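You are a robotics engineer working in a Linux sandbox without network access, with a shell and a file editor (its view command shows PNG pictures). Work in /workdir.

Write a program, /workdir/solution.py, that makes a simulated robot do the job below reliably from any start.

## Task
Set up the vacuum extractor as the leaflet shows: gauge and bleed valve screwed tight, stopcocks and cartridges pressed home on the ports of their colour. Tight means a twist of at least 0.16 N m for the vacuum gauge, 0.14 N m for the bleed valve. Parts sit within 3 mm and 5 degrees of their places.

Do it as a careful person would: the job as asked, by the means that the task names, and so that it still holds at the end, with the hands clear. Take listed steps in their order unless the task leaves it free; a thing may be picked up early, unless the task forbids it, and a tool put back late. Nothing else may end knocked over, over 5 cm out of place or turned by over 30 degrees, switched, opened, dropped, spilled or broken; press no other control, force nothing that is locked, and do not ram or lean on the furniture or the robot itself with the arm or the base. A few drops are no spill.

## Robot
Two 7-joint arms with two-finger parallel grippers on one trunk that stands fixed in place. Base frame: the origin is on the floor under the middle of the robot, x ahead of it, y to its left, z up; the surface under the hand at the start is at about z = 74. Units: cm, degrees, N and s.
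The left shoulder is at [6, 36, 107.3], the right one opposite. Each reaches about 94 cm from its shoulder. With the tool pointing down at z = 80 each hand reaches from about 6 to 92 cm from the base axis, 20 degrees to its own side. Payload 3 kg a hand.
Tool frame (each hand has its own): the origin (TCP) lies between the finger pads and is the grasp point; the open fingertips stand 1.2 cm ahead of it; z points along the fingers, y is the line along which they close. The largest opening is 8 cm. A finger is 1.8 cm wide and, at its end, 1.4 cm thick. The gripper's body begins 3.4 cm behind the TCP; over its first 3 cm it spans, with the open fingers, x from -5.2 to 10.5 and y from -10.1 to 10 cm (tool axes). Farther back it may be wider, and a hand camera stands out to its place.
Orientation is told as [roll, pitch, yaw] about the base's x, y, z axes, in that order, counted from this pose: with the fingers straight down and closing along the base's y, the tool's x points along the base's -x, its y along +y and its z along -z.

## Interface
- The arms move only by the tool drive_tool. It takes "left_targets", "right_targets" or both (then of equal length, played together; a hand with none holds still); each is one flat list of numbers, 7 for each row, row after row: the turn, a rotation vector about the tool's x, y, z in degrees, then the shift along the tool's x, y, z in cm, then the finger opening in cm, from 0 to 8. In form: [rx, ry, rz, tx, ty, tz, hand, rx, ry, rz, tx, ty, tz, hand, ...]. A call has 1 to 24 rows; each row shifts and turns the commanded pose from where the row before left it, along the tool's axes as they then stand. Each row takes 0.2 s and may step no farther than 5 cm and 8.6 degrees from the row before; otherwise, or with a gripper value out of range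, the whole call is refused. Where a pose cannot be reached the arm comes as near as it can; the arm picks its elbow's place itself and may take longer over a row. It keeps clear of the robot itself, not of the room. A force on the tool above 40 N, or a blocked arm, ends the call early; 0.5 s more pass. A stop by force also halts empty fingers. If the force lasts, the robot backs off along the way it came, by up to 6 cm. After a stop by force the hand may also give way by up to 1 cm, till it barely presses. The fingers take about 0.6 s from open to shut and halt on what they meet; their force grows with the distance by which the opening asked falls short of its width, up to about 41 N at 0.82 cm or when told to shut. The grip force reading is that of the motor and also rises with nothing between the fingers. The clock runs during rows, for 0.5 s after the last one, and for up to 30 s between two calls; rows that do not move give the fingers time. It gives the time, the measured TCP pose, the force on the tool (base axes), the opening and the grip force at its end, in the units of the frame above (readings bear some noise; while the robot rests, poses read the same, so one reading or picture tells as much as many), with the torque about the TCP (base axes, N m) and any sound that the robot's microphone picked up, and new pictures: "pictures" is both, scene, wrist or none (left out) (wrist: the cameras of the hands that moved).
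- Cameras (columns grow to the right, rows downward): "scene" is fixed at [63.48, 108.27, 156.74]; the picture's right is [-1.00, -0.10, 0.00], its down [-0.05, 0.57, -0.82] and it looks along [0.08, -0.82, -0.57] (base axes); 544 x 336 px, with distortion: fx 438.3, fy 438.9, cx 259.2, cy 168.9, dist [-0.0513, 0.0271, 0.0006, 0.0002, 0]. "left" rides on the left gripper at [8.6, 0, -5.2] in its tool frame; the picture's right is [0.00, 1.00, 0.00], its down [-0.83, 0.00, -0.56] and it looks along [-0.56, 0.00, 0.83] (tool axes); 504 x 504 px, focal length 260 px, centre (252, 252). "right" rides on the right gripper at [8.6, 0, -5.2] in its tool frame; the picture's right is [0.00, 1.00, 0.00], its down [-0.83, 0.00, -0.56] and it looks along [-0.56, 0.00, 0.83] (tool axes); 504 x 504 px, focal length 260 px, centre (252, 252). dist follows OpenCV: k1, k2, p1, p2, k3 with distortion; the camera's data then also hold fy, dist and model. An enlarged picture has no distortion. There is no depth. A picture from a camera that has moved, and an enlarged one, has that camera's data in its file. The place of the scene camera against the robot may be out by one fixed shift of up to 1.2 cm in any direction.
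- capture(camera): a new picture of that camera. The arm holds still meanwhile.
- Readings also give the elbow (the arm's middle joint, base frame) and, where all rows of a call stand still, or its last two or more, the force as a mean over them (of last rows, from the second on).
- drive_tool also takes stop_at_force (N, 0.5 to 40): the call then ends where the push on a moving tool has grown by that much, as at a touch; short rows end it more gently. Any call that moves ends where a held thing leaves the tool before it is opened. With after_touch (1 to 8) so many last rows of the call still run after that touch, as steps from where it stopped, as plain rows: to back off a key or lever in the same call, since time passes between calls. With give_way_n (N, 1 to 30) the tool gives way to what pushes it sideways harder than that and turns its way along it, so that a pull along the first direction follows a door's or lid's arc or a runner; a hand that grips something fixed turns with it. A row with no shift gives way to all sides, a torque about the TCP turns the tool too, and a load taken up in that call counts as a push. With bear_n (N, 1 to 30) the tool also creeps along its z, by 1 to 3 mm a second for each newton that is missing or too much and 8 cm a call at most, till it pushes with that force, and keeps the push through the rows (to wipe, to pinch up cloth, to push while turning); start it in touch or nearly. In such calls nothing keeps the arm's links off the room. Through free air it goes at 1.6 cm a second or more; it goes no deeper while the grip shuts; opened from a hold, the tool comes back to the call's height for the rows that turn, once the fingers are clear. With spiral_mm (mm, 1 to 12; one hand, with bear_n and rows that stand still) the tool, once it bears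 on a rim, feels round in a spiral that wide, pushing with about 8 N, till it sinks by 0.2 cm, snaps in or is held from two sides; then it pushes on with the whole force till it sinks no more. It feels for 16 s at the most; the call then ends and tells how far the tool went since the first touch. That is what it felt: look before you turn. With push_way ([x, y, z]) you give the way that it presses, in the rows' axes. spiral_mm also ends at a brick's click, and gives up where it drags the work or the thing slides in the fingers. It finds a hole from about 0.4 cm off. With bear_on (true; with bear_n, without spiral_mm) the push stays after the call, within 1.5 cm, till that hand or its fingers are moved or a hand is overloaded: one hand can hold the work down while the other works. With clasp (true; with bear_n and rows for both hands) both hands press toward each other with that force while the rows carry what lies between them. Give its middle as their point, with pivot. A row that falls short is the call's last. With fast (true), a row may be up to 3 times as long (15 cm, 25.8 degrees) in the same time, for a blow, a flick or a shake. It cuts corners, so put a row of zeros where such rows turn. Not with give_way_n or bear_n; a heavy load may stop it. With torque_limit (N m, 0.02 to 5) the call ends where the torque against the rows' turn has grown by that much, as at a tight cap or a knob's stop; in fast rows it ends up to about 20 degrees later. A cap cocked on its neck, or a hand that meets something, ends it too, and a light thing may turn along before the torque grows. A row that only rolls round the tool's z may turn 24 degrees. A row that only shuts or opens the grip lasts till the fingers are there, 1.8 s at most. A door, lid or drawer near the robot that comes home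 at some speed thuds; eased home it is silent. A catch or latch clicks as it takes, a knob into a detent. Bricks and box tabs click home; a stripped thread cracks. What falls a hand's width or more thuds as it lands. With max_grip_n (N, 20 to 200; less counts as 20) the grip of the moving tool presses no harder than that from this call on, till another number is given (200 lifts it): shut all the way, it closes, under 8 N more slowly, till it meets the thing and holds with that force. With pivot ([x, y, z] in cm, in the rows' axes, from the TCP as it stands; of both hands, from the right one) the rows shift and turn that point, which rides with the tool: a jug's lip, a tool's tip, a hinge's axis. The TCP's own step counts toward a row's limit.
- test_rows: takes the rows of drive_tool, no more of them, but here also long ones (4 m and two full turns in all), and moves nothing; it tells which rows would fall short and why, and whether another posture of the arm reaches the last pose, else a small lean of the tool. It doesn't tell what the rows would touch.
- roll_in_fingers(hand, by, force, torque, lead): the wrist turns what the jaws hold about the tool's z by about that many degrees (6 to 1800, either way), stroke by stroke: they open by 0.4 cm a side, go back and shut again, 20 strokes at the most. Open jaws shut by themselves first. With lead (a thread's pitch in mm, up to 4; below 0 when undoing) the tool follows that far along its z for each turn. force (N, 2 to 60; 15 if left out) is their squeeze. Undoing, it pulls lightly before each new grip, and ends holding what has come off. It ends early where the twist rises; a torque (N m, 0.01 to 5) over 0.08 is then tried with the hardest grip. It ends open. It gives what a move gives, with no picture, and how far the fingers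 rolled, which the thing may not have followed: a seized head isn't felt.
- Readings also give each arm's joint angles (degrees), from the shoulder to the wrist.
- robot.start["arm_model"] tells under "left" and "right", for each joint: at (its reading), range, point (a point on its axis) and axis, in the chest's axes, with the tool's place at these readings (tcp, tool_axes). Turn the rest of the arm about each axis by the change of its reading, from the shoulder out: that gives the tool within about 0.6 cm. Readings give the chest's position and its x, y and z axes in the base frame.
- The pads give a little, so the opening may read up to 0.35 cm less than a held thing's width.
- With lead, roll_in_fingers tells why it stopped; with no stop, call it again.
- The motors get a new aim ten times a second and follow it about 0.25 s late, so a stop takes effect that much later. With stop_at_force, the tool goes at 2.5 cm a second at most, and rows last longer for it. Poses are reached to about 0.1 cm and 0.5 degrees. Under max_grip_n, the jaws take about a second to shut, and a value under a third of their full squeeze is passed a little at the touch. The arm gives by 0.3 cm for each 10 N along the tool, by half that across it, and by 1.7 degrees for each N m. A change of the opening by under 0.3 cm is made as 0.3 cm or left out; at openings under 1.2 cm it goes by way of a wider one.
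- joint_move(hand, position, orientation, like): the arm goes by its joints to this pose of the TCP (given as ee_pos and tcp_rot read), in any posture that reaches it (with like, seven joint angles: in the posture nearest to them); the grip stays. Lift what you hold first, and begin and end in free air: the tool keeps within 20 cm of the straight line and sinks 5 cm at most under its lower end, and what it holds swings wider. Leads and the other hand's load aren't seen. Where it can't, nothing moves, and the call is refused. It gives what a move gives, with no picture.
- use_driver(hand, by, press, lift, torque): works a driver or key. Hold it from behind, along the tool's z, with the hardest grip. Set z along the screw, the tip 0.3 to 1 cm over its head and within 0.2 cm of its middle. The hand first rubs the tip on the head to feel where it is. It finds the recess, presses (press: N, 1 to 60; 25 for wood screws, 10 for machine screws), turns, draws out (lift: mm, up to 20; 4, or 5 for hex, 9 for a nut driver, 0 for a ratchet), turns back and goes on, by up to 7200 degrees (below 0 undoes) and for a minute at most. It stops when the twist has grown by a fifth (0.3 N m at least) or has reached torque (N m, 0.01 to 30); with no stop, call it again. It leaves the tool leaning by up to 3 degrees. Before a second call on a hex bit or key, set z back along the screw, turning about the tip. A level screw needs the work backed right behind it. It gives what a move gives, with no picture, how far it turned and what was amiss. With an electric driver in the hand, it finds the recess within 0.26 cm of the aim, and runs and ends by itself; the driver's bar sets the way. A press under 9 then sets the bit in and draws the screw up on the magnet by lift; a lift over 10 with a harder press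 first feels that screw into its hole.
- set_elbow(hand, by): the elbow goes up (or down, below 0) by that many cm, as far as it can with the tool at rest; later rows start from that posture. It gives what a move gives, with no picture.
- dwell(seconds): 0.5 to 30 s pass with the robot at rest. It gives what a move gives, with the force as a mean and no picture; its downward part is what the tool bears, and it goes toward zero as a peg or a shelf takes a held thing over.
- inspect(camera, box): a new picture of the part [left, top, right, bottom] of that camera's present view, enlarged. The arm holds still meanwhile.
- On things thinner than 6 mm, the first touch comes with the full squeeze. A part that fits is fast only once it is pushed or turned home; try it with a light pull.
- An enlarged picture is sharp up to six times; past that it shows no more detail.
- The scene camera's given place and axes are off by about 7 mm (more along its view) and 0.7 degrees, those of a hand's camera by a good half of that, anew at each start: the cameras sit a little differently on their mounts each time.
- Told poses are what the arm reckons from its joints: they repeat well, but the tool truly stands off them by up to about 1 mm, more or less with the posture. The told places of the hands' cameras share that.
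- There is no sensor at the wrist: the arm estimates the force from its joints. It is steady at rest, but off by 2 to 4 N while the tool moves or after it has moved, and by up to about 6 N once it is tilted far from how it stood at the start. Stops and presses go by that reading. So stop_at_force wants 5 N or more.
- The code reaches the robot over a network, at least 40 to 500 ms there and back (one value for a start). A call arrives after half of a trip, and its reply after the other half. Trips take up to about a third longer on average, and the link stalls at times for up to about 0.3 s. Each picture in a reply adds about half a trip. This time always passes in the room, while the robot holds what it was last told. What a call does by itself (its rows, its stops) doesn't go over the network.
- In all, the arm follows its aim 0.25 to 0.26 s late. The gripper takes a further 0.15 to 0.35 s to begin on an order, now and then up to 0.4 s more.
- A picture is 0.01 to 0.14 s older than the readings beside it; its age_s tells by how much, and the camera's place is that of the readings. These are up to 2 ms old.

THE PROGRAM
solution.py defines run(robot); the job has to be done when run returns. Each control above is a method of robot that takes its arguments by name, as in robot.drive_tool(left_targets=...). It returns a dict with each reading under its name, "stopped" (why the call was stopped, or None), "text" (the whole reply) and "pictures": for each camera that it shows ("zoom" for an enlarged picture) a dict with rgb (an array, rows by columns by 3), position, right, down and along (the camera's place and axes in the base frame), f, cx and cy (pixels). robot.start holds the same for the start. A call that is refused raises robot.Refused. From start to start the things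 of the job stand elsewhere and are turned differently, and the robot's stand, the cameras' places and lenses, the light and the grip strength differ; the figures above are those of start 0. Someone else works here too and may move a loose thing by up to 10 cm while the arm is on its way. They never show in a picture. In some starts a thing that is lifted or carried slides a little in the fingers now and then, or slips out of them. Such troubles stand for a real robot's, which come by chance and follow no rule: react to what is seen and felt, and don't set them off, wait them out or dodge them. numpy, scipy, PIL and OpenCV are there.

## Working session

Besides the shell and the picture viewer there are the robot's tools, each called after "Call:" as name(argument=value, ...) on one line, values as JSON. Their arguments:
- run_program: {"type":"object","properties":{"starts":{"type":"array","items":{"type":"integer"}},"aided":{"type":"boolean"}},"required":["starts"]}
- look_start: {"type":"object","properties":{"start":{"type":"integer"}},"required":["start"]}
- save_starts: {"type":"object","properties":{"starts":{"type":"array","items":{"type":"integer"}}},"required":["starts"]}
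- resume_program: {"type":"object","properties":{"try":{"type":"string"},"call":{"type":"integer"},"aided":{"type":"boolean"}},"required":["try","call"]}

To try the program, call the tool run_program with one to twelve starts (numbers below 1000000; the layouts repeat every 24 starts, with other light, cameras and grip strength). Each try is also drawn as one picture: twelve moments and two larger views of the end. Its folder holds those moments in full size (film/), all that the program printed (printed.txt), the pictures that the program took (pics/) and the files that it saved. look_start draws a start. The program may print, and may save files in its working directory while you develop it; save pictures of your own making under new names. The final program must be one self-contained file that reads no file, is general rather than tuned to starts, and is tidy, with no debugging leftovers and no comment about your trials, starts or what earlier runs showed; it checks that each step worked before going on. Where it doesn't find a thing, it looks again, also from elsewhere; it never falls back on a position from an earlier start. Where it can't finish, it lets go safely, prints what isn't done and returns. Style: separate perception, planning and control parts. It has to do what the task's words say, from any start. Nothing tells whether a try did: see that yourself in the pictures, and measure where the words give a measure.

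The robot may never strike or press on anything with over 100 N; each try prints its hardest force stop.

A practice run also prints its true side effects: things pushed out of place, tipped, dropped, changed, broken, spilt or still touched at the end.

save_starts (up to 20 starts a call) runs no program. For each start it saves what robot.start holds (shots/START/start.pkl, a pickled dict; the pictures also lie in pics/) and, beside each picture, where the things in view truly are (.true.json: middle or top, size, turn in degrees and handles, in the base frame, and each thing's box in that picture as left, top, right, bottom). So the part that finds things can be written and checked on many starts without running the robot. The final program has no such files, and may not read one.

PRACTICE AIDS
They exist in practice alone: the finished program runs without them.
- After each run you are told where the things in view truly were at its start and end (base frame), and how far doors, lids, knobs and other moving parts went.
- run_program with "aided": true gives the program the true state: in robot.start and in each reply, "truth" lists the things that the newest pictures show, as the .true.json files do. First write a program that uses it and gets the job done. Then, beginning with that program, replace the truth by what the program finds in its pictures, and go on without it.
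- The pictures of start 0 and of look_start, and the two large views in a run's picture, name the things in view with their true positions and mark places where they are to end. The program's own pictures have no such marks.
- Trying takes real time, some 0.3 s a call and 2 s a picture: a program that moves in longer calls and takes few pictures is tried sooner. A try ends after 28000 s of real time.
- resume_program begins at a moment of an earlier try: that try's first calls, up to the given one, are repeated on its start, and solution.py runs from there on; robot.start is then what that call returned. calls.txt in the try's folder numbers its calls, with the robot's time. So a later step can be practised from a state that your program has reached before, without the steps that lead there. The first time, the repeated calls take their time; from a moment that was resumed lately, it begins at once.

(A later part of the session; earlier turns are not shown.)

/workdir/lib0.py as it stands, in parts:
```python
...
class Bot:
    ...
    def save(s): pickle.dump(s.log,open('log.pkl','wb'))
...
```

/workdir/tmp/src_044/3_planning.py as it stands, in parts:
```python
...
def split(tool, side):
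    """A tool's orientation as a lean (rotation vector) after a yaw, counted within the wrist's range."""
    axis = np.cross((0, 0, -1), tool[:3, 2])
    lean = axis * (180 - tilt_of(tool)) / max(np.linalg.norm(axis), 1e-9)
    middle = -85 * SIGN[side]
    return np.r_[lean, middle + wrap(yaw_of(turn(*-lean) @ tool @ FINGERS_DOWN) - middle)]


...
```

Call:
run_program(starts=[192,193,194,195,196,197,198,199,200,201,202,203])

```text
start 192: the program ran to its end; ended at 844 s after 352 calls; force stops 0; side effects: none; picture: runs/045_start192/film.png
truly, at the start (base frame, cm): extractor tank middle [70.6, 3.4, 79.8], turned -91.0 degrees; collection rack middle [58.7, 30.0, 79.0], turned -90.0 degrees; collection tube middle [85.8, 34.3, 79.3], turned -120.0 degrees; collection tube middle [83.5, 30.4, 79.3], turned -120.0 degrees; collection tube middle [81.2, 26.5, 79.3], turned -120.0 degrees; collection tube middle [79.0, 22.6, 79.3], turned -120.0 degrees; extractor lid middle [63.3, -29.2, 76.6], turned -83.0 degrees; vacuum gauge middle [68.9, 35.7, 76.5], turned -78.0 degrees; bleed valve middle [70.2, 29.9, 76.4], turned -78.0 degrees; red stopcock middle [74.2, -26.9, 76.3], turned -90.0 degrees; yellow stopcock middle [74.2, -17.9, 76.3], turned -90.0 degrees; green stopcock middle [74.2, -31.4, 76.3], turned -90.0 degrees; blue stopcock middle [74.2, -22.4, 76.3], turned -90.0 degrees; red extraction cartridge middle [83.2, -18.5, 78.2], turned -80.0 degrees; yellow extraction cartridge middle [84.8, -27.3, 78.2], turned -80.0 degrees; green extraction cartridge middle [82.4, -14.1, 78.2], turned -80.0 degrees
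truly, at the end (base frame, cm): extractor tank middle [68.7, 2.0, 79.8], turned -90.0 degrees; collection rack middle [68.7, 1.9, 80.0], turned -90.0 degrees; collection tube middle [68.6, 4.7, 80.2], turned -27.0 degrees; collection tube middle [68.8, -0.8, 80.2], turned -124.0 degrees; collection tube middle [68.6, 8.5, 80.2], turned -90.0 degrees; collection tube middle [68.7, -4.6, 80.2], turned -100.0 degrees; extractor lid middle [68.7, 2.0, 85.9], turned -90.0 degrees; vacuum gauge middle [68.7, 12.4, 89.4], turned -90.0 degrees; bleed valve middle [68.7, -8.4, 89.3], turned -80.0 degrees; red stopcock middle [68.3, 8.6, 88.7], turned -90.0 degrees; yellow stopcock middle [68.3, 4.8, 88.7], turned -90.0 degrees; green stopcock middle [68.3, -0.8, 88.7], turned -90.0 degrees; blue stopcock middle [68.3, -4.6, 88.7], turned -90.0 degrees; red extraction cartridge middle [68.7, 8.6, 93.2], turned -80.0 degrees; yellow extraction cartridge middle [68.7, 4.8, 93.3], turned -100.0 degrees; green extraction cartridge middle [68.7, -0.8, 93.3], turned -171.0 degrees

start 193: the program ran to its end; ended at 1106 s after 393 calls; force stops 0; side effects: none; picture: runs/045_start193/film.png
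truly, at the start (base frame, cm): extractor tank middle [78.9, 7.4, 79.8], turned -98.0 degrees; collection rack middle [60.9, 24.0, 79.0], turned -87.0 degrees; collection tube middle [81.1, 39.4, 79.3], turned -58.0 degrees; collection tube middle [83.5, 35.6, 79.3], turned -58.0 degrees; collection tube middle [85.8, 31.7, 79.3], turned -58.0 degrees; collection tube middle [88.2, 27.9, 79.3], turned -58.0 degrees; extractor lid middle [58.5, -18.9, 76.6], turned -89.0 degrees; vacuum gauge middle [69.3, 25.7, 76.5], turned -95.0 degrees; bleed valve middle [68.7, 19.7, 76.4], turned -95.0 degrees; red stopcock middle [72.9, -17.5, 76.3], turned -66.0 degrees; yellow stopcock middle [69.2, -9.3, 76.3], turned -66.0 degrees; green stopcock middle [74.8, -21.6, 76.3], turned -66.0 degrees; blue stopcock middle [71.1, -13.4, 76.3], turned -66.0 degrees; red extraction cartridge middle [83.7, -19.6, 78.2], turned -81.0 degrees; yellow extraction cartridge middle [85.1, -28.5, 78.2], turned -81.0 degrees; green extraction cartridge middle [82.9, -15.2, 78.2], turned -81.0 degrees
truly, at the end (base frame, cm): extractor tank middle [60.0, 8.2, 79.8], turned -80.0 degrees; collection rack middle [60.0, 8.3, 80.0], turned -80.0 degrees; collection tube middle [59.5, 11.0, 80.2], turned -37.0 degrees; collection tube middle [60.5, 5.6, 80.2], turned -11.0 degrees; collection tube middle [58.9, 14.7, 80.2], turned 70.0 degrees; collection tube middle [61.2, 1.8, 80.2], turned 70.0 degrees; extractor lid middle [60.0, 8.3, 85.9], turned -80.0 degrees; vacuum gauge middle [58.2, 18.6, 89.4], turned -80.0 degrees; bleed valve middle [61.8, -1.9, 89.3], turned -28.0 degrees; red stopcock middle [58.5, 14.7, 88.7], turned -79.0 degrees; yellow stopcock middle [59.1, 11.0,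 88.7], turned -79.0 degrees; green stopcock middle [60.1, 5.5, 88.7], turned -79.0 degrees; blue stopcock middle [60.8, 1.7, 88.7], turned -79.0 degrees; red extraction cartridge middle [58.9, 14.8, 93.2], turned -80.0 degrees; yellow extraction cartridge middle [59.5, 11.1, 93.3], turned -150.0 degrees; green extraction cartridge middle [60.5, 5.6, 93.2], turned 170.0 degrees
the rack stopped 7.4 cm short of its seat
the rack stopped 9.3 cm short of its seat
the rack does not go in

start 194: the program ran to its end; ended at 845 s after 352 calls; force stops 0; side effects: none; picture: runs/045_start194/film.png
truly, at the start (base frame, cm): extractor tank middle [76.0, 5.0, 79.8], turned -115.0 degrees; collection rack middle [60.4, 33.6, 79.0], turned -76.0 degrees; collection tube middle [80.1, 40.6, 79.3], turned -75.0 degrees; collection tube middle [81.2, 36.2, 79.3], turned -75.0 degrees; collection tube middle [82.3, 31.9, 79.3], turned -75.0 degrees; collection tube middle [83.5, 27.5, 79.3], turned -75.0 degrees; extractor lid middle [64.5, -24.3, 76.6], turned -94.0 degrees; vacuum gauge middle [70.1, 28.2, 76.5], turned -86.0 degrees; bleed valve middle [70.6, 22.2, 76.4], turned -86.0 degrees; red stopcock middle [74.6, -20.0, 76.3], turned -93.0 degrees; yellow stopcock middle [75.1, -11.0, 76.3], turned -93.0 degrees; green stopcock middle [74.4, -24.5, 76.3], turned -93.0 degrees; blue stopcock middle [74.9, -15.5, 76.3], turned -93.0 degrees; red extraction cartridge middle [84.1, -16.7, 78.2], turned -68.0 degrees; yellow extraction cartridge middle [87.5, -25.1, 78.2], turned -68.0 degrees; green extraction cartridge middle [82.3, -12.6, 78.2], turned -68.0 degrees
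truly, at the end (base frame, cm): extractor tank middle [63.9, 4.9, 79.8], turned -110.0 degrees; collection rack middle [64.0, 4.9, 80.0], turned -110.0 degrees; collection tube middle [65.0, 7.6, 80.2], turned -80.0 degrees; collection tube middle [63.0, 2.3, 80.2], turned -80.0 degrees; collection tube middle [66.2, 11.1, 80.2], turned -70.0 degrees; collection tube middle [61.6, -1.3, 80.2], turned -70.0 degrees; extractor lid middle [63.9, 4.9, 85.9], turned -110.0 degrees; vacuum gauge middle [67.4, 14.7, 89.4], turned -110.0 degrees; bleed valve middle [60.4, -4.9, 89.3], turned -60.0 degrees; red stopcock middle [65.8, 11.2, 88.7], turned -110.0 degrees; yellow stopcock middle [64.5, 7.7, 88.7], turned -109.0 degrees; green stopcock middle [62.6, 2.4, 88.7], turned -109.0 degrees; blue stopcock middle [61.3, -1.2, 88.7], turned -109.0 degrees; red extraction cartridge middle [66.1, 11.1, 93.2], turned -69.0 degrees; yellow extraction cartridge middle [64.8, 7.5, 93.2], turned 1.0 degrees; green extraction cartridge middle [62.9, 2.3, 93.3], turned -179.0 degrees

start 195: the program ran to its end; ended at 902 s after 382 calls; force stops 0; side effects: none; picture: runs/045_start195/film.png
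truly, at the start (base frame, cm): extractor tank middle [74.7, 7.0, 79.8], turned -58.0 degrees; collection rack middle [61.7, 39.4, 79.0], turned -92.0 degrees; collection tube middle [85.0, 39.9, 79.3], turned -95.0 degrees; collection tube middle [84.6, 35.4, 79.3], turned -95.0 degrees; collection tube middle [84.1, 30.9, 79.3], turned -95.0 degrees; collection tube middle [83.7, 26.4, 79.3], turned -95.0 degrees; extractor lid middle [59.0, -20.7, 76.6], turned -94.0 degrees; vacuum gauge middle [70.7, 31.5, 76.5], turned -68.0 degrees; bleed valve middle [72.9, 25.9, 76.4], turned -68.0 degrees; red stopcock middle [72.8, -17.6, 76.3], turned -102.0 degrees; yellow stopcock middle [74.6, -8.8, 76.3], turned -102.0 degrees; green stopcock middle [71.8, -22.0, 76.3], turned -102.0 degrees; blue stopcock middle [73.7, -13.2, 76.3], turned -102.0 degrees; red extraction cartridge middle [81.4, -18.3, 78.2], turned -82.0 degrees; yellow extraction cartridge middle [82.6, -27.2, 78.2], turned -82.0 degrees; green extraction cartridge middle [80.8, -13.8, 78.2], turned -82.0 degrees
truly, at the end (base frame, cm): extractor tank middle [64.9, 9.8, 79.8], turned -70.0 degrees; collection rack middle [64.8, 9.8, 80.0], turned -70.0 degrees; collection tube middle [63.8, 12.5, 80.2], turned -101.0 degrees; collection tube middle [65.8, 7.2, 80.2], turned -70.0 degrees; collection tube middle [62.6, 16.0, 80.2], turned -60.0 degrees; collection tube middle [67.0, 3.6, 80.2], turned -56.0 degrees; extractor lid middle [62.7, 11.7, 85.9], turned -104.0 degrees; vacuum gauge middle [65.2, 21.8, 89.4], turned -104.0 degrees; bleed valve middle [60.2, 1.6, 89.3], turned -63.0 degrees; red stopcock middle [63.9, 18.2, 88.7], turned -103.0 degrees; yellow stopcock middle [63.0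, 14.5, 88.7], turned -103.0 degrees; green stopcock middle [61.7, 9.1, 88.7], turned -105.0 degrees; blue stopcock middle [60.7, 5.4, 88.7], turned -104.0 degrees; red extraction cartridge middle [64.2, 18.0, 93.4], turned -50.0 degrees; yellow extraction cartridge middle [63.3, 14.4, 93.3], turned -94.0 degrees; green extraction cartridge middle [62.0, 9.0, 93.2], turned -103.0 degrees
the red cartridge does not sit as it should
the blue cartridge does not sit as it should

start 196: the program ran to its end; ended at 851 s after 354 calls; force stops 0; side effects: none; picture: runs/045_start196/film.png
truly, at the start (base frame, cm): extractor tank middle [78.1, 3.1, 79.8], turned -73.0 degrees; collection rack middle [59.2, 29.4, 79.0], turned -85.0 degrees; collection tube middle [84.1, 36.0, 79.3], turned -95.0 degrees; collection tube middle [83.7, 31.6, 79.3], turned -95.0 degrees; collection tube middle [83.3, 27.1, 79.3], turned -95.0 degrees; collection tube middle [82.9, 22.6, 79.3], turned -95.0 degrees; extractor lid middle [59.4, -25.9, 76.6], turned -85.0 degrees; vacuum gauge middle [70.4, 34.5, 76.5], turned -107.0 degrees; bleed valve middle [68.7, 28.7, 76.4], turned -107.0 degrees; red stopcock middle [70.6, -27.8, 76.3], turned -90.0 degrees; yellow stopcock middle [70.7, -18.8, 76.3], turned -90.0 degrees; green stopcock middle [70.6, -32.3, 76.3], turned -90.0 degrees; blue stopcock middle [70.7, -23.3, 76.3], turned -90.0 degrees; red extraction cartridge middle [81.7, -23.7, 78.2], turned -63.0 degrees; yellow extraction cartridge middle [85.8, -31.7, 78.2], turned -63.0 degrees; green extraction cartridge middle [79.7, -19.7, 78.2], turned -63.0 degrees
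truly, at the end (base frame, cm): extractor tank middle [68.0, 4.8, 79.8], turned -70.0 degrees; collection rack middle [68.0, 4.9, 80.0], turned -71.0 degrees; collection tube middle [67.1, 7.6, 80.2], turned -70.0 degrees; collection tube middle [68.9, 2.2, 80.2], turned -70.0 degrees; collection tube middle [65.8, 11.2, 80.2], turned -61.0 degrees; collection tube middle [70.2, -1.4, 80.2], turned -60.0 degrees; extractor lid middle [67.9, 4.8, 85.9], turned -70.0 degrees; vacuum gauge middle [64.4, 14.6, 89.4], turned -71.0 degrees; bleed valve middle [71.4, -5.0, 89.3], turned -110.0 degrees; red stopcock middle [65.3, 10.9, 88.7], turned -70.0 degrees; yellow stopcock middle [66.6, 7.3, 88.7], turned -71.0 degrees; green stopcock middle [68.5, 2.1, 88.7], turned -71.0 degrees; blue stopcock middle [69.7, -1.5, 88.7], turned -69.0 degrees; red extraction cartridge middle [65.6, 11.0, 93.2], turned -81.0 degrees; yellow extraction cartridge middle [66.9, 7.5, 93.3], turned -90.0 degrees; green extraction cartridge middle [68.8, 2.2, 93.2], turned -61.0 degrees

start 197: the program ran to its end; ended at 1175 s after 432 calls; force stops 0; side effects: none; picture: runs/045_start197/film.png
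truly, at the start (base frame, cm): extractor tank middle [75.8, 5.1, 79.8], turned -62.0 degrees; collection rack middle [59.5, 25.7, 79.0], turned -89.0 degrees; collection tube middle [80.2, 37.6, 79.3], turned -82.0 degrees; collection tube middle [80.9, 33.2, 79.3], turned -82.0 degrees; collection tube middle [81.5, 28.7, 79.3], turned -82.0 degrees; collection tube middle [82.1, 24.2, 79.3], turned -82.0 degrees; extractor lid middle [63.9, -23.8, 76.6], turned -82.0 degrees; vacuum gauge middle [73.9, 37.3, 76.5], turned -97.0 degrees; bleed valve middle [73.2, 31.4, 76.4], turned -97.0 degrees; red stopcock middle [75.6, -22.3, 76.3], turned -99.0 degrees; yellow stopcock middle [77.1, -13.4, 76.3], turned -99.0 degrees; green stopcock middle [74.9, -26.7, 76.3], turned -99.0 degrees; blue stopcock middle [76.3, -17.9, 76.3], turned -99.0 degrees; red extraction cartridge middle [85.1, -16.0, 78.2], turned -100.0 degrees; yellow extraction cartridge middle [83.6, -24.8, 78.2], turned -100.0 degrees; green extraction cartridge middle [85.9, -11.5, 78.2], turned -100.0 degrees
truly, at the end (base frame, cm): extractor tank middle [65.9, 4.0, 79.8], turned -110.0 degrees; collection rack middle [66.0, 4.0, 80.0], turned -110.0 degrees; collection tube middle [65.0, 1.4, 80.2], turned -90.0 degrees; collection tube middle [68.2, 10.2, 80.2], turned -80.0 degrees; collection tube middle [63.7, -2.1, 80.2], turned -81.0 degrees; extractor lid middle [66.0, 4.0, 85.9], turned -110.0 degrees; vacuum gauge middle [69.5, 13.8, 89.4], turned -152.0 degrees; bleed valve middle [62.4, -5.8, 89.3], turned -97.0 degrees; red stopcock middle [67.9, 10.3, 88.7], turned -110.0 degrees; yellow stopcock middle [66.6, 6.8, 88.7], turned -110.0 degrees; green stopcock middle [64.7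, 1.5, 88.7], turned -110.0 degrees; blue stopcock middle [63.4, -2.1, 88.7], turned -109.0 degrees; red extraction cartridge middle [68.2, 10.2, 93.3], turned -90.0 degrees; yellow extraction cartridge middle [66.9, 6.6, 93.3], turned -100.0 degrees; green extraction cartridge middle [65.0, 1.4, 93.3], turned 160.0 degrees; blue extraction cartridge middle [63.7, -2.2, 93.2], turned 150.0 degrees
the gauge slipped in the fingers

start 198: the program ran to its end; ended at 957 s after 368 calls; force stops 0; side effects: none; picture: runs/045_start198/film.png
truly, at the start (base frame, cm): extractor tank middle [76.0, 6.8, 79.8], turned -103.0 degrees; collection rack middle [59.4, 33.3, 79.0], turned -84.0 degrees; collection tube middle [86.0, 42.9, 79.3], turned -95.0 degrees; collection tube middle [85.6, 38.5, 79.3], turned -95.0 degrees; collection tube middle [85.3, 34.0, 79.3], turned -95.0 degrees; collection tube middle [84.9, 29.5, 79.3], turned -95.0 degrees; extractor lid middle [58.9, -22.3, 76.6], turned -93.0 degrees; vacuum gauge middle [72.3, 29.2, 76.5], turned -92.0 degrees; bleed valve middle [72.1, 23.2, 76.4], turned -92.0 degrees; red stopcock middle [74.9, -26.8, 76.3], turned -86.0 degrees; yellow stopcock middle [74.2, -17.9, 76.3], turned -86.0 degrees; green stopcock middle [75.2, -31.3, 76.3], turned -86.0 degrees; blue stopcock middle [74.5, -22.4, 76.3], turned -86.0 degrees; red extraction cartridge middle [86.8, -16.5, 78.2], turned -107.0 degrees; yellow extraction cartridge middle [84.2, -25.1, 78.2], turned -107.0 degrees; green extraction cartridge middle [88.1, -12.2, 78.2], turned -107.0 degrees
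truly, at the end (base frame, cm): extractor tank middle [68.0, 5.0, 79.8], turned -80.0 degrees; collection rack middle [68.1, 5.1, 80.0], turned -80.0 degrees; collection tube middle [67.7, 7.8, 80.2], turned -60.0 degrees; collection tube middle [68.5, 2.2, 80.2], turned 14.0 degrees; collection tube middle [66.9, 11.6, 80.2], turned 10.0 degrees; collection tube middle [69.3, -1.4, 80.2], turned -90.0 degrees; extractor lid middle [67.9, 5.0, 85.9], turned -80.0 degrees; vacuum gauge middle [66.1, 15.3, 89.4], turned -80.0 degrees; bleed valve middle [69.7, -5.2, 89.3], turned -67.0 degrees; red stopcock middle [66.4, 11.5, 88.7], turned -80.0 degrees; yellow stopcock middle [67.1, 7.7, 88.7], turned -80.0 degrees; green stopcock middle [68.0, 2.2, 88.7], turned -81.0 degrees; blue stopcock middle [68.7, -1.5, 88.7], turned -80.0 degrees; red extraction cartridge middle [66.8, 11.5, 93.2], turned -81.0 degrees; yellow extraction cartridge middle [67.5, 7.8, 93.3], turned -91.0 degrees; green extraction cartridge middle [68.4, 2.3, 93.3], turned 180.0 degrees
the lid slipped in the fingers

start 199: the program ran to its end; ended at 814 s after 353 calls; force stops 0; side effects: none; picture: runs/045_start199/film.png
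truly, at the start (base frame, cm): extractor tank middle [70.0, 5.6, 79.8], turned -66.0 degrees; collection rack middle [66.4, 33.0, 79.0], turned -90.0 degrees; collection tube middle [86.3, 34.1, 79.3], turned -93.0 degrees; collection tube middle [86.1, 29.6, 79.3], turned -93.0 degrees; collection tube middle [85.9, 25.1, 79.3], turned -93.0 degrees; collection tube middle [85.6, 20.6, 79.3], turned -93.0 degrees; extractor lid middle [60.4, -23.7, 76.6], turned -94.0 degrees; vacuum gauge middle [74.4, 31.1, 76.5], turned -63.0 degrees; bleed valve middle [77.1, 25.7, 76.4], turned -63.0 degrees; red stopcock middle [74.3, -23.4, 76.3], turned -64.0 degrees; yellow stopcock middle [70.4, -15.3, 76.3], turned -64.0 degrees; green stopcock middle [76.3, -27.5, 76.3], turned -64.0 degrees; blue stopcock middle [72.4, -19.3, 76.3], turned -64.0 degrees; red extraction cartridge middle [82.4, -19.6, 78.2], turned -91.0 degrees; yellow extraction cartridge middle [82.2, -28.6, 78.2], turned -91.0 degrees; green extraction cartridge middle [82.4, -15.1, 78.2], turned -91.0 degrees
truly, at the end (base frame, cm): extractor tank middle [67.9, 6.1, 79.8], turned -70.0 degrees; collection rack middle [68.0, 6.1, 80.0], turned -70.0 degrees; collection tube middle [67.0, 8.7, 80.2], turned -20.0 degrees; collection tube middle [68.9, 3.5, 80.2], turned -20.0 degrees; collection tube middle [65.7, 12.3, 80.2], turned -29.0 degrees; collection tube middle [70.2, -0.1, 80.2], turned -99.0 degrees; extractor lid middle [68.0, 6.2, 85.9], turned -70.0 degrees; vacuum gauge middle [64.4, 15.9, 89.4], turned -70.0 degrees; bleed valve middle [71.6, -3.6, 89.3], turned -60.0 degrees; red stopcock middle [65.4, 12.2, 88.7], turned -69.0 degrees; yellow stopcock middle [66.7, 8.7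, 88.7], turned -69.0 degrees; green stopcock middle [68.6, 3.4, 88.7], turned -69.0 degrees; blue stopcock middle [70.0, -0.2, 88.7], turned -70.0 degrees; red extraction cartridge middle [65.7, 12.4, 93.4], turned -59.0 degrees; yellow extraction cartridge middle [67.1, 8.8, 93.3], turned -70.0 degrees; green extraction cartridge middle [69.0, 3.6, 93.3], turned -130.0 degrees

start 200: the program ran to its end; ended at 906 s after 365 calls; force stops 0; side effects: none; picture: runs/045_start200/film.png
truly, at the start (base frame, cm): extractor tank middle [76.8, 2.2, 79.8], turned -73.0 degrees; collection rack middle [60.1, 36.4, 79.0], turned -99.0 degrees; collection tube middle [84.9, 41.5, 79.3], turned -98.0 degrees; collection tube middle [84.3, 37.0, 79.3], turned -98.0 degrees; collection tube middle [83.7, 32.6, 79.3], turned -98.0 degrees; collection tube middle [83.1, 28.1, 79.3], turned -98.0 degrees; extractor lid middle [63.0, -28.0, 76.6], turned -98.0 degrees; vacuum gauge middle [70.7, 35.8, 76.5], turned -65.0 degrees; bleed valve middle [73.2, 30.3, 76.4], turned -65.0 degrees; red stopcock middle [73.8, -27.4, 76.3], turned -85.0 degrees; yellow stopcock middle [72.9, -18.5, 76.3], turned -85.0 degrees; green stopcock middle [74.2, -31.9, 76.3], turned -85.0 degrees; blue stopcock middle [73.4, -22.9, 76.3], turned -85.0 degrees; red extraction cartridge middle [82.2, -20.0, 78.2], turned -69.0 degrees; yellow extraction cartridge middle [85.3, -28.5, 78.2], turned -69.0 degrees; green extraction cartridge middle [80.6, -15.8, 78.2], turned -69.0 degrees
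truly, at the end (base frame, cm): extractor tank middle [68.8, 1.9, 79.8], turned -90.0 degrees; collection rack middle [68.9, 1.9, 80.0], turned -91.0 degrees; collection tube middle [68.9, 8.5, 80.2], turned -80.0 degrees; collection tube middle [68.7, -4.7, 80.2], turned -81.0 degrees; extractor lid middle [68.9, 2.0, 85.9], turned -90.0 degrees; vacuum gauge middle [69.0, 12.4, 89.4], turned -90.0 degrees; bleed valve middle [68.9, -8.4, 89.3], turned -71.0 degrees; red stopcock middle [68.6, 8.6, 88.7], turned -90.0 degrees; yellow stopcock middle [68.5, 4.8, 88.7], turned -90.0 degrees; green stopcock middle [68.5, -0.8, 88.7], turned -91.0 degrees; blue stopcock middle [68.5, -4.6, 88.7], turned -90.0 degrees; red extraction cartridge middle [68.9, 8.6, 93.3], turned -30.0 degrees; yellow extraction cartridge middle [68.9, 4.8, 93.2], turned -100.0 degrees; green extraction cartridge middle [68.9, -0.8, 93.3], turned -90.0 degrees; blue extraction cartridge middle [68.9, -4.6, 93.2], turned -150.0 degrees; gauge block middle [72.0, 33.1, 74.8], turned -65.0 degrees
the tank slipped in the fingers

start 201: the program ran to its end; ended at 1004 s after 353 calls; force stops 0; side effects: none; picture: runs/045_start201/film.png
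truly, at the start (base frame, cm): extractor tank middle [71.8, 8.3, 79.8], turned -118.0 degrees; collection rack middle [58.9, 35.3, 79.0], turned -90.0 degrees; collection tube middle [83.0, 44.2, 79.3], turned -105.0 degrees; collection tube middle [81.8, 39.8, 79.3], turned -105.0 degrees; collection tube middle [80.7, 35.5, 79.3], turned -105.0 degrees; collection tube middle [79.5, 31.1, 79.3], turned -105.0 degrees; extractor lid middle [58.1, -25.1, 76.6], turned -92.0 degrees; vacuum gauge middle [68.2, 34.0, 76.5], turned -99.0 degrees; bleed valve middle [67.3, 28.1, 76.4], turned -99.0 degrees; red stopcock middle [71.1, -22.2, 76.3], turned -93.0 degrees; yellow stopcock middle [71.6, -13.2, 76.3], turned -93.0 degrees; green stopcock middle [70.9, -26.7, 76.3], turned -93.0 degrees; blue stopcock middle [71.3, -17.7, 76.3], turned -93.0 degrees; red extraction cartridge middle [80.0, -14.1, 78.2], turned -72.0 degrees; yellow extraction cartridge middle [82.8, -22.7, 78.2], turned -72.0 degrees; green extraction cartridge middle [78.6, -9.9, 78.2], turned -72.0 degrees
truly, at the end (base frame, cm): extractor tank middle [67.8, 5.0, 79.8], turned -80.0 degrees; collection rack middle [67.8, 4.9, 80.0], turned -80.0 degrees; collection tube middle [67.2, 7.6, 80.2], turned -79.0 degrees; collection tube middle [68.2, 2.1, 80.2], turned -79.0 degrees; collection tube middle [66.5, 11.3, 80.2], turned -69.0 degrees; collection tube middle [69.0, -1.6, 80.2], turned -69.0 degrees; extractor lid middle [67.8, 5.0, 85.9], turned -80.0 degrees; vacuum gauge middle [66.0, 15.2, 89.4], turned -80.0 degrees; bleed valve middle [69.6, -5.3, 89.3], turned -100.0 degrees; red stopcock middle [66.3, 11.4, 88.7], turned -80.0 degrees; yellow stopcock middle [66.9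, 7.7, 88.7], turned -80.0 degrees; green stopcock middle [67.9, 2.1, 88.7], turned -80.0 degrees; blue stopcock middle [68.6, -1.6, 88.7], turned -79.0 degrees; red extraction cartridge middle [66.6, 11.5, 93.4], turned -30.0 degrees; yellow extraction cartridge middle [67.3, 7.7, 93.3], turned -70.0 degrees; green extraction cartridge middle [68.3, 2.2, 93.3], turned -110.0 degrees

start 202: the program ran to its end; ended at 837 s after 352 calls; force stops 0; side effects: none; picture: runs/045_start202/film.png
truly, at the start (base frame, cm): extractor tank middle [78.1, 6.3, 79.8], turned -74.0 degrees; collection rack middle [58.5, 34.5, 79.0], turned -92.0 degrees; collection tube middle [85.3, 42.3, 79.3], turned -112.0 degrees; collection tube middle [83.6, 38.1, 79.3], turned -112.0 degrees; collection tube middle [81.9, 34.0, 79.3], turned -112.0 degrees; collection tube middle [80.2, 29.8, 79.3], turned -112.0 degrees; extractor lid middle [59.0, -12.4, 76.6], turned -88.0 degrees; vacuum gauge middle [69.8, 35.3, 76.5], turned -111.0 degrees; bleed valve middle [67.6, 29.7, 76.4], turned -111.0 degrees; red stopcock middle [72.1, -20.0, 76.3], turned -70.0 degrees; yellow stopcock middle [69.1, -11.5, 76.3], turned -70.0 degrees; green stopcock middle [73.6, -24.3, 76.3], turned -70.0 degrees; blue stopcock middle [70.6, -15.8, 76.3], turned -70.0 degrees; red extraction cartridge middle [83.7, -23.2, 78.2], turned -69.0 degrees; yellow extraction cartridge middle [86.9, -31.6, 78.2], turned -69.0 degrees; green extraction cartridge middle [82.1, -19.0, 78.2], turned -69.0 degrees
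truly, at the end (base frame, cm): extractor tank middle [66.8, 7.8, 79.8], turned -70.0 degrees; collection rack middle [66.7, 7.9, 80.0], turned -70.0 degrees; collection tube middle [65.7, 10.4, 80.2], turned -9.0 degrees; collection tube middle [67.5, 5.3, 80.2], turned -80.0 degrees; collection tube middle [64.4, 14.1, 80.2], turned -70.0 degrees; collection tube middle [68.9, 1.7, 80.2], turned -70.0 degrees; extractor lid middle [66.8, 7.8, 85.9], turned -70.0 degrees; vacuum gauge middle [63.2, 17.5, 89.4], turned -70.0 degrees; bleed valve middle [70.4, -2.0, 89.3], turned -109.0 degrees; red stopcock middle [64.2, 13.8, 88.7], turned -70.0 degrees; yellow stopcock middle [65.5, 10.3, 88.7], turned -69.0 degrees; green stopcock middle [67.4, 5.0, 88.7], turned -70.0 degrees; blue stopcock middle [68.7, 1.4, 88.7], turned -70.0 degrees; red extraction cartridge middle [64.5, 14.0, 93.3], turned -40.0 degrees; yellow extraction cartridge middle [65.8, 10.4, 93.2], turned -70.0 degrees; green extraction cartridge middle [67.8, 5.1, 93.3], turned -70.0 degrees

start 203: the program ran to its end; ended at 825 s after 353 calls; force stops 0; side effects: none; picture: runs/045_start203/film.png
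truly, at the start (base frame, cm): extractor tank middle [79.6, 5.1, 79.8], turned -71.0 degrees; collection rack middle [60.0, 37.0, 79.0], turned -88.0 degrees; collection tube middle [78.4, 43.1, 79.3], turned -79.0 degrees; collection tube middle [79.2, 38.6, 79.3], turned -79.0 degrees; collection tube middle [80.1, 34.2, 79.3], turned -79.0 degrees; collection tube middle [80.9, 29.8, 79.3], turned -79.0 degrees; extractor lid middle [61.1, -12.7, 76.6], turned -78.0 degrees; vacuum gauge middle [69.4, 30.1, 76.5], turned -101.0 degrees; bleed valve middle [68.2, 24.2, 76.4], turned -101.0 degrees; red stopcock middle [70.9, -25.0, 76.3], turned -95.0 degrees; yellow stopcock middle [71.7, -16.0, 76.3], turned -95.0 degrees; green stopcock middle [70.5, -29.5, 76.3], turned -95.0 degrees; blue stopcock middle [71.3, -20.5, 76.3], turned -95.0 degrees; red extraction cartridge middle [84.6, -17.0, 78.2], turned -102.0 degrees; yellow extraction cartridge middle [82.7, -25.8, 78.2], turned -102.0 degrees; green extraction cartridge middle [85.6, -12.6, 78.2], turned -102.0 degrees
truly, at the end (base frame, cm): extractor tank middle [68.0, 4.8, 79.8], turned -70.0 degrees; collection rack middle [67.9, 4.9, 80.0], turned -70.0 degrees; collection tube middle [66.9, 7.5, 80.2], turned -52.0 degrees; collection tube middle [69.0, 2.2, 80.2], turned -50.0 degrees; collection tube middle [65.6, 11.1, 80.2], turned -40.0 degrees; collection tube middle [70.2, -1.3, 80.2], turned -41.0 degrees; extractor lid middle [67.9, 4.7, 85.9], turned -70.0 degrees; vacuum gauge middle [64.4, 14.5, 89.4], turned -70.0 degrees; bleed valve middle [71.5, -5.0, 89.3], turned -100.0 degrees; red stopcock middle [65.3, 10.8, 88.7], turned -69.0 degrees; yellow stopcock middle [66.6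, 7.2, 88.7], turned -69.0 degrees; green stopcock middle [68.5, 2.0, 88.7], turned -70.0 degrees; blue stopcock middle [69.8, -1.6, 88.7], turned -69.0 degrees; red extraction cartridge middle [65.7, 10.9, 93.3], turned -80.0 degrees; yellow extraction cartridge middle [67.0, 7.4, 93.3], turned -80.0 degrees; green extraction cartridge middle [68.9, 2.1, 93.2], turned -150.0 degrees
```

View /workdir/runs/045_start195/film.png

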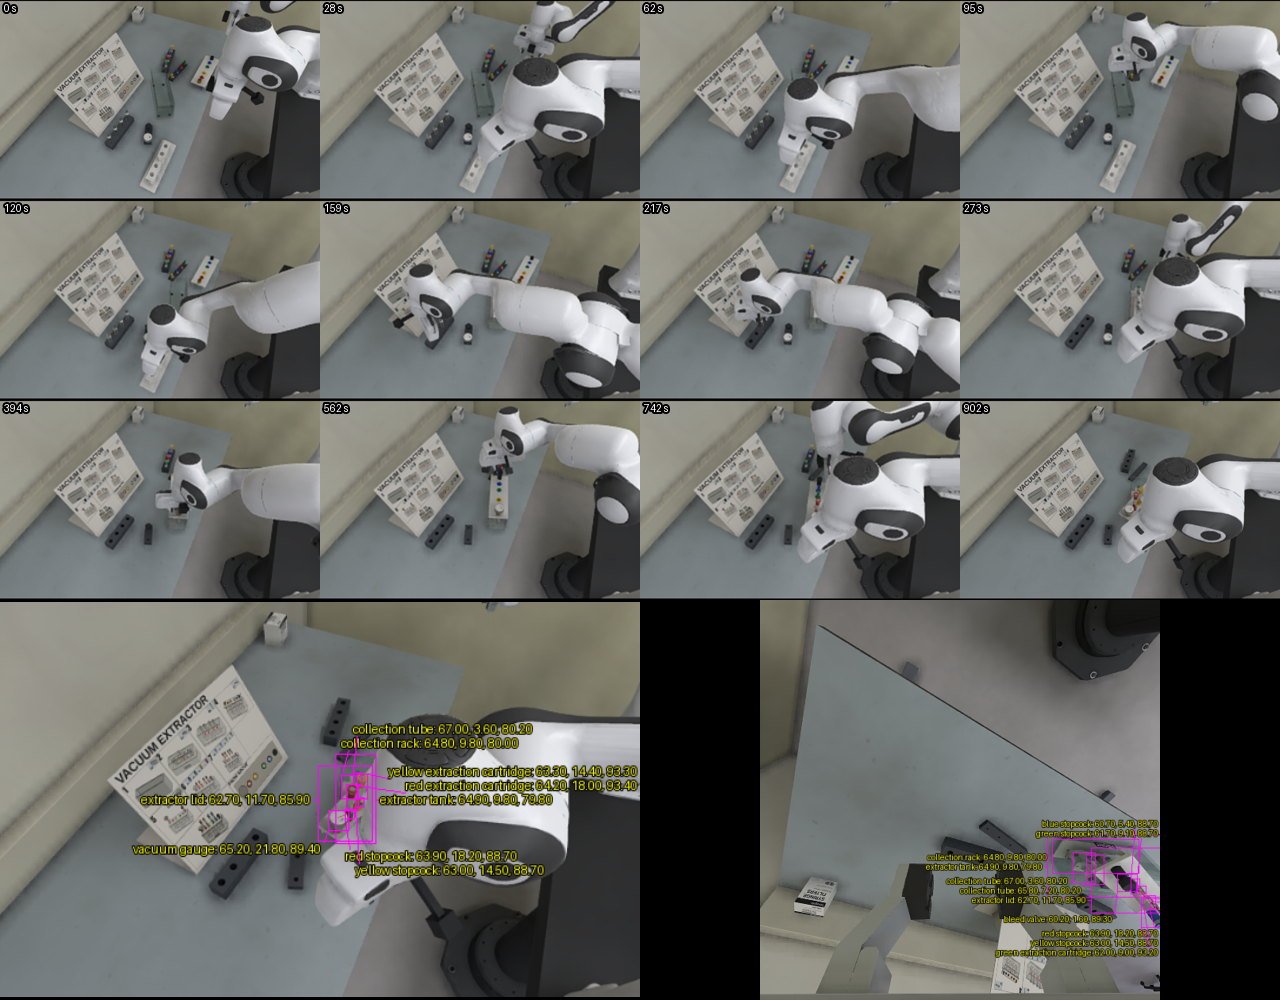

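```bash
cd /workdir && ls runs/045_start195 runs/045_start195/film; ls runs/045_start195/pics | wc -l; cat runs/045_start195/printed.txt; head -5 runs/045_start195/calls.txt; tail -5 runs/045_start195/calls.txt
```

```text
runs/045_start195:
calls.txt
film
film.png
pics
printed.txt
solution.py

runs/045_start195/film:
00_0s.png
01_28s.png
02_62s.png
03_95s.png
04_120s.png
05_159s.png
06_217s.png
07_273s.png
08_394s.png
09_562s.png
10_742s.png
11_902s.png
254
the red cartridge does not sit as it should
the blue cartridge does not sit as it should
1 3.0 s drive_tool
2 6.0 s drive_tool
3 6.0 s inspect
4 11.3 s drive_tool
5 11.4 s inspect
378 889.6 s inspect
379 895.1 s drive_tool
380 896.5 s drive_tool
381 896.5 s inspect
382 902.2 s drive_tool
```

```bash
cd /workdir && ls runs/045_start195/pics | grep png | tail -42 | tr '\n' ' '; sed -n 290,382p runs/045_start195/calls.txt | awk '{printf "%s:%s:%s ", $1,$2,substr($4,1,1)}'; cat runs/045_start195/pics/$(ls runs/045_start195/pics | grep json | tail -1)
```

```text
294_zoom.png 301_zoom.png 304_zoom.png 306_zoom.png 312_zoom.png 313_zoom.png 314_zoom.png 321_zoom.png 323_zoom.png 325_zoom.png 332_zoom.png 333_zoom.png 334_zoom.png 340_zoom.png 344_zoom.png 346_zoom.png 349_zoom.png 352_zoom.png 355_zoom.png 358_zoom.png 360_zoom.png 368_zoom.png 369_zoom.png 370_zoom.png 376_zoom.png 378_zoom.png 380_zoom.png 386_zoom.png 387_zoom.png 388_zoom.png 394_zoom.png 397_zoom.png 399_zoom.png 405_zoom.png 406_zoom.png 407_zoom.png 413_zoom.png 416_zoom.png 418_zoom.png 421_zoom.png 424_zoom.png 427_zoom.png 290:705.5:i 291:707.1:i 292:708.5:i 293:709.8:d 294:711.6:d 295:712.4:d 296:714.5:d 297:715.9:d 298:716.0:i 299:717.6:d 300:723.0:d 301:724.0:d 302:724.1:i 303:728.4:d 304:728.5:i 305:742.3:d 306:742.4:i 307:749.9:d 308:755.3:d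 309:755.4:i 310:760.9:d 311:762.3:d 312:762.3:i 313:766.6:d 314:771.1:d 315:771.1:i 316:772.9:d 317:773.0:i 318:773.9:d 319:775.4:d 320:777.5:d 321:779.1:d 322:784.6:d 323:785.4:d 324:785.4:i 325:787.1:i 326:788.5:i 327:789.7:d 328:791.2:d 329:792.0:d 330:794.0:d 331:795.4:d 332:795.4:i 333:800.2:d 334:800.3:i 335:801.9:d 336:802.0:i 337:802.9:d 338:804.4:d 339:806.6:d 340:808.1:d 341:812.4:d 342:812.5:i 343:814.3:i 344:815.5:i 345:816.9:d 346:818.8:d 347:819.6:d 348:821.8:d 349:823.1:d 350:823.2:i 351:828.3:d 352:828.4:i 353:830.0:d 354:830.1:i 355:831.0:d 356:832.5:d 357:834.7:d 358:836.3:d 359:841.1:d 360:841.2:i 361:843.1:i 362:844.5:i 363:845.8:d 364:847.4:d 365:848.2:d 366:850.6:d 367:852.0:d 368:852.0:i 369:853.8:d 370:857.4:d 371:857.5:i 372:862.2:d 373:862.3:i 374:878.5:d 375:878.6:i 376:886.8:d 377:889.5:d 378:889.6:i 379:895.1:d 380:896.5:d 381:896.5:i 382:902.2:d {"position": [53.6, 0.96, 111.35], "right": [-0.4995, 0.8662, -0.0019], "down": [0.716, 0.4141, 0.562], "along": [0.4877, 0.2794, -0.8271], "f": 1311.0, "cx": 236.9, "cy": 446.0, "age_s": 0.045}
```

```bash
cd /workdir && python - <<'E'
from PIL import Image, ImageDraw
import glob
fs = sorted(glob.glob('runs/045_start195/pics/*.png'))[-32:]
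W=300; cols=6
im = Image.new('RGB', (W*cols, W*((len(fs)+cols-1)//cols)))
for i,f in enumerate(fs):
    p = Image.open(f).convert('RGB').resize((W,W)); ImageDraw.Draw(p).text((3,3), f.split('/')[-1][:3], fill=(255,255,0)); im.paste(p, (W*(i%cols), W*(i//cols)))
im.save('tmp/m.png')
E
```

```text
(no output)
```

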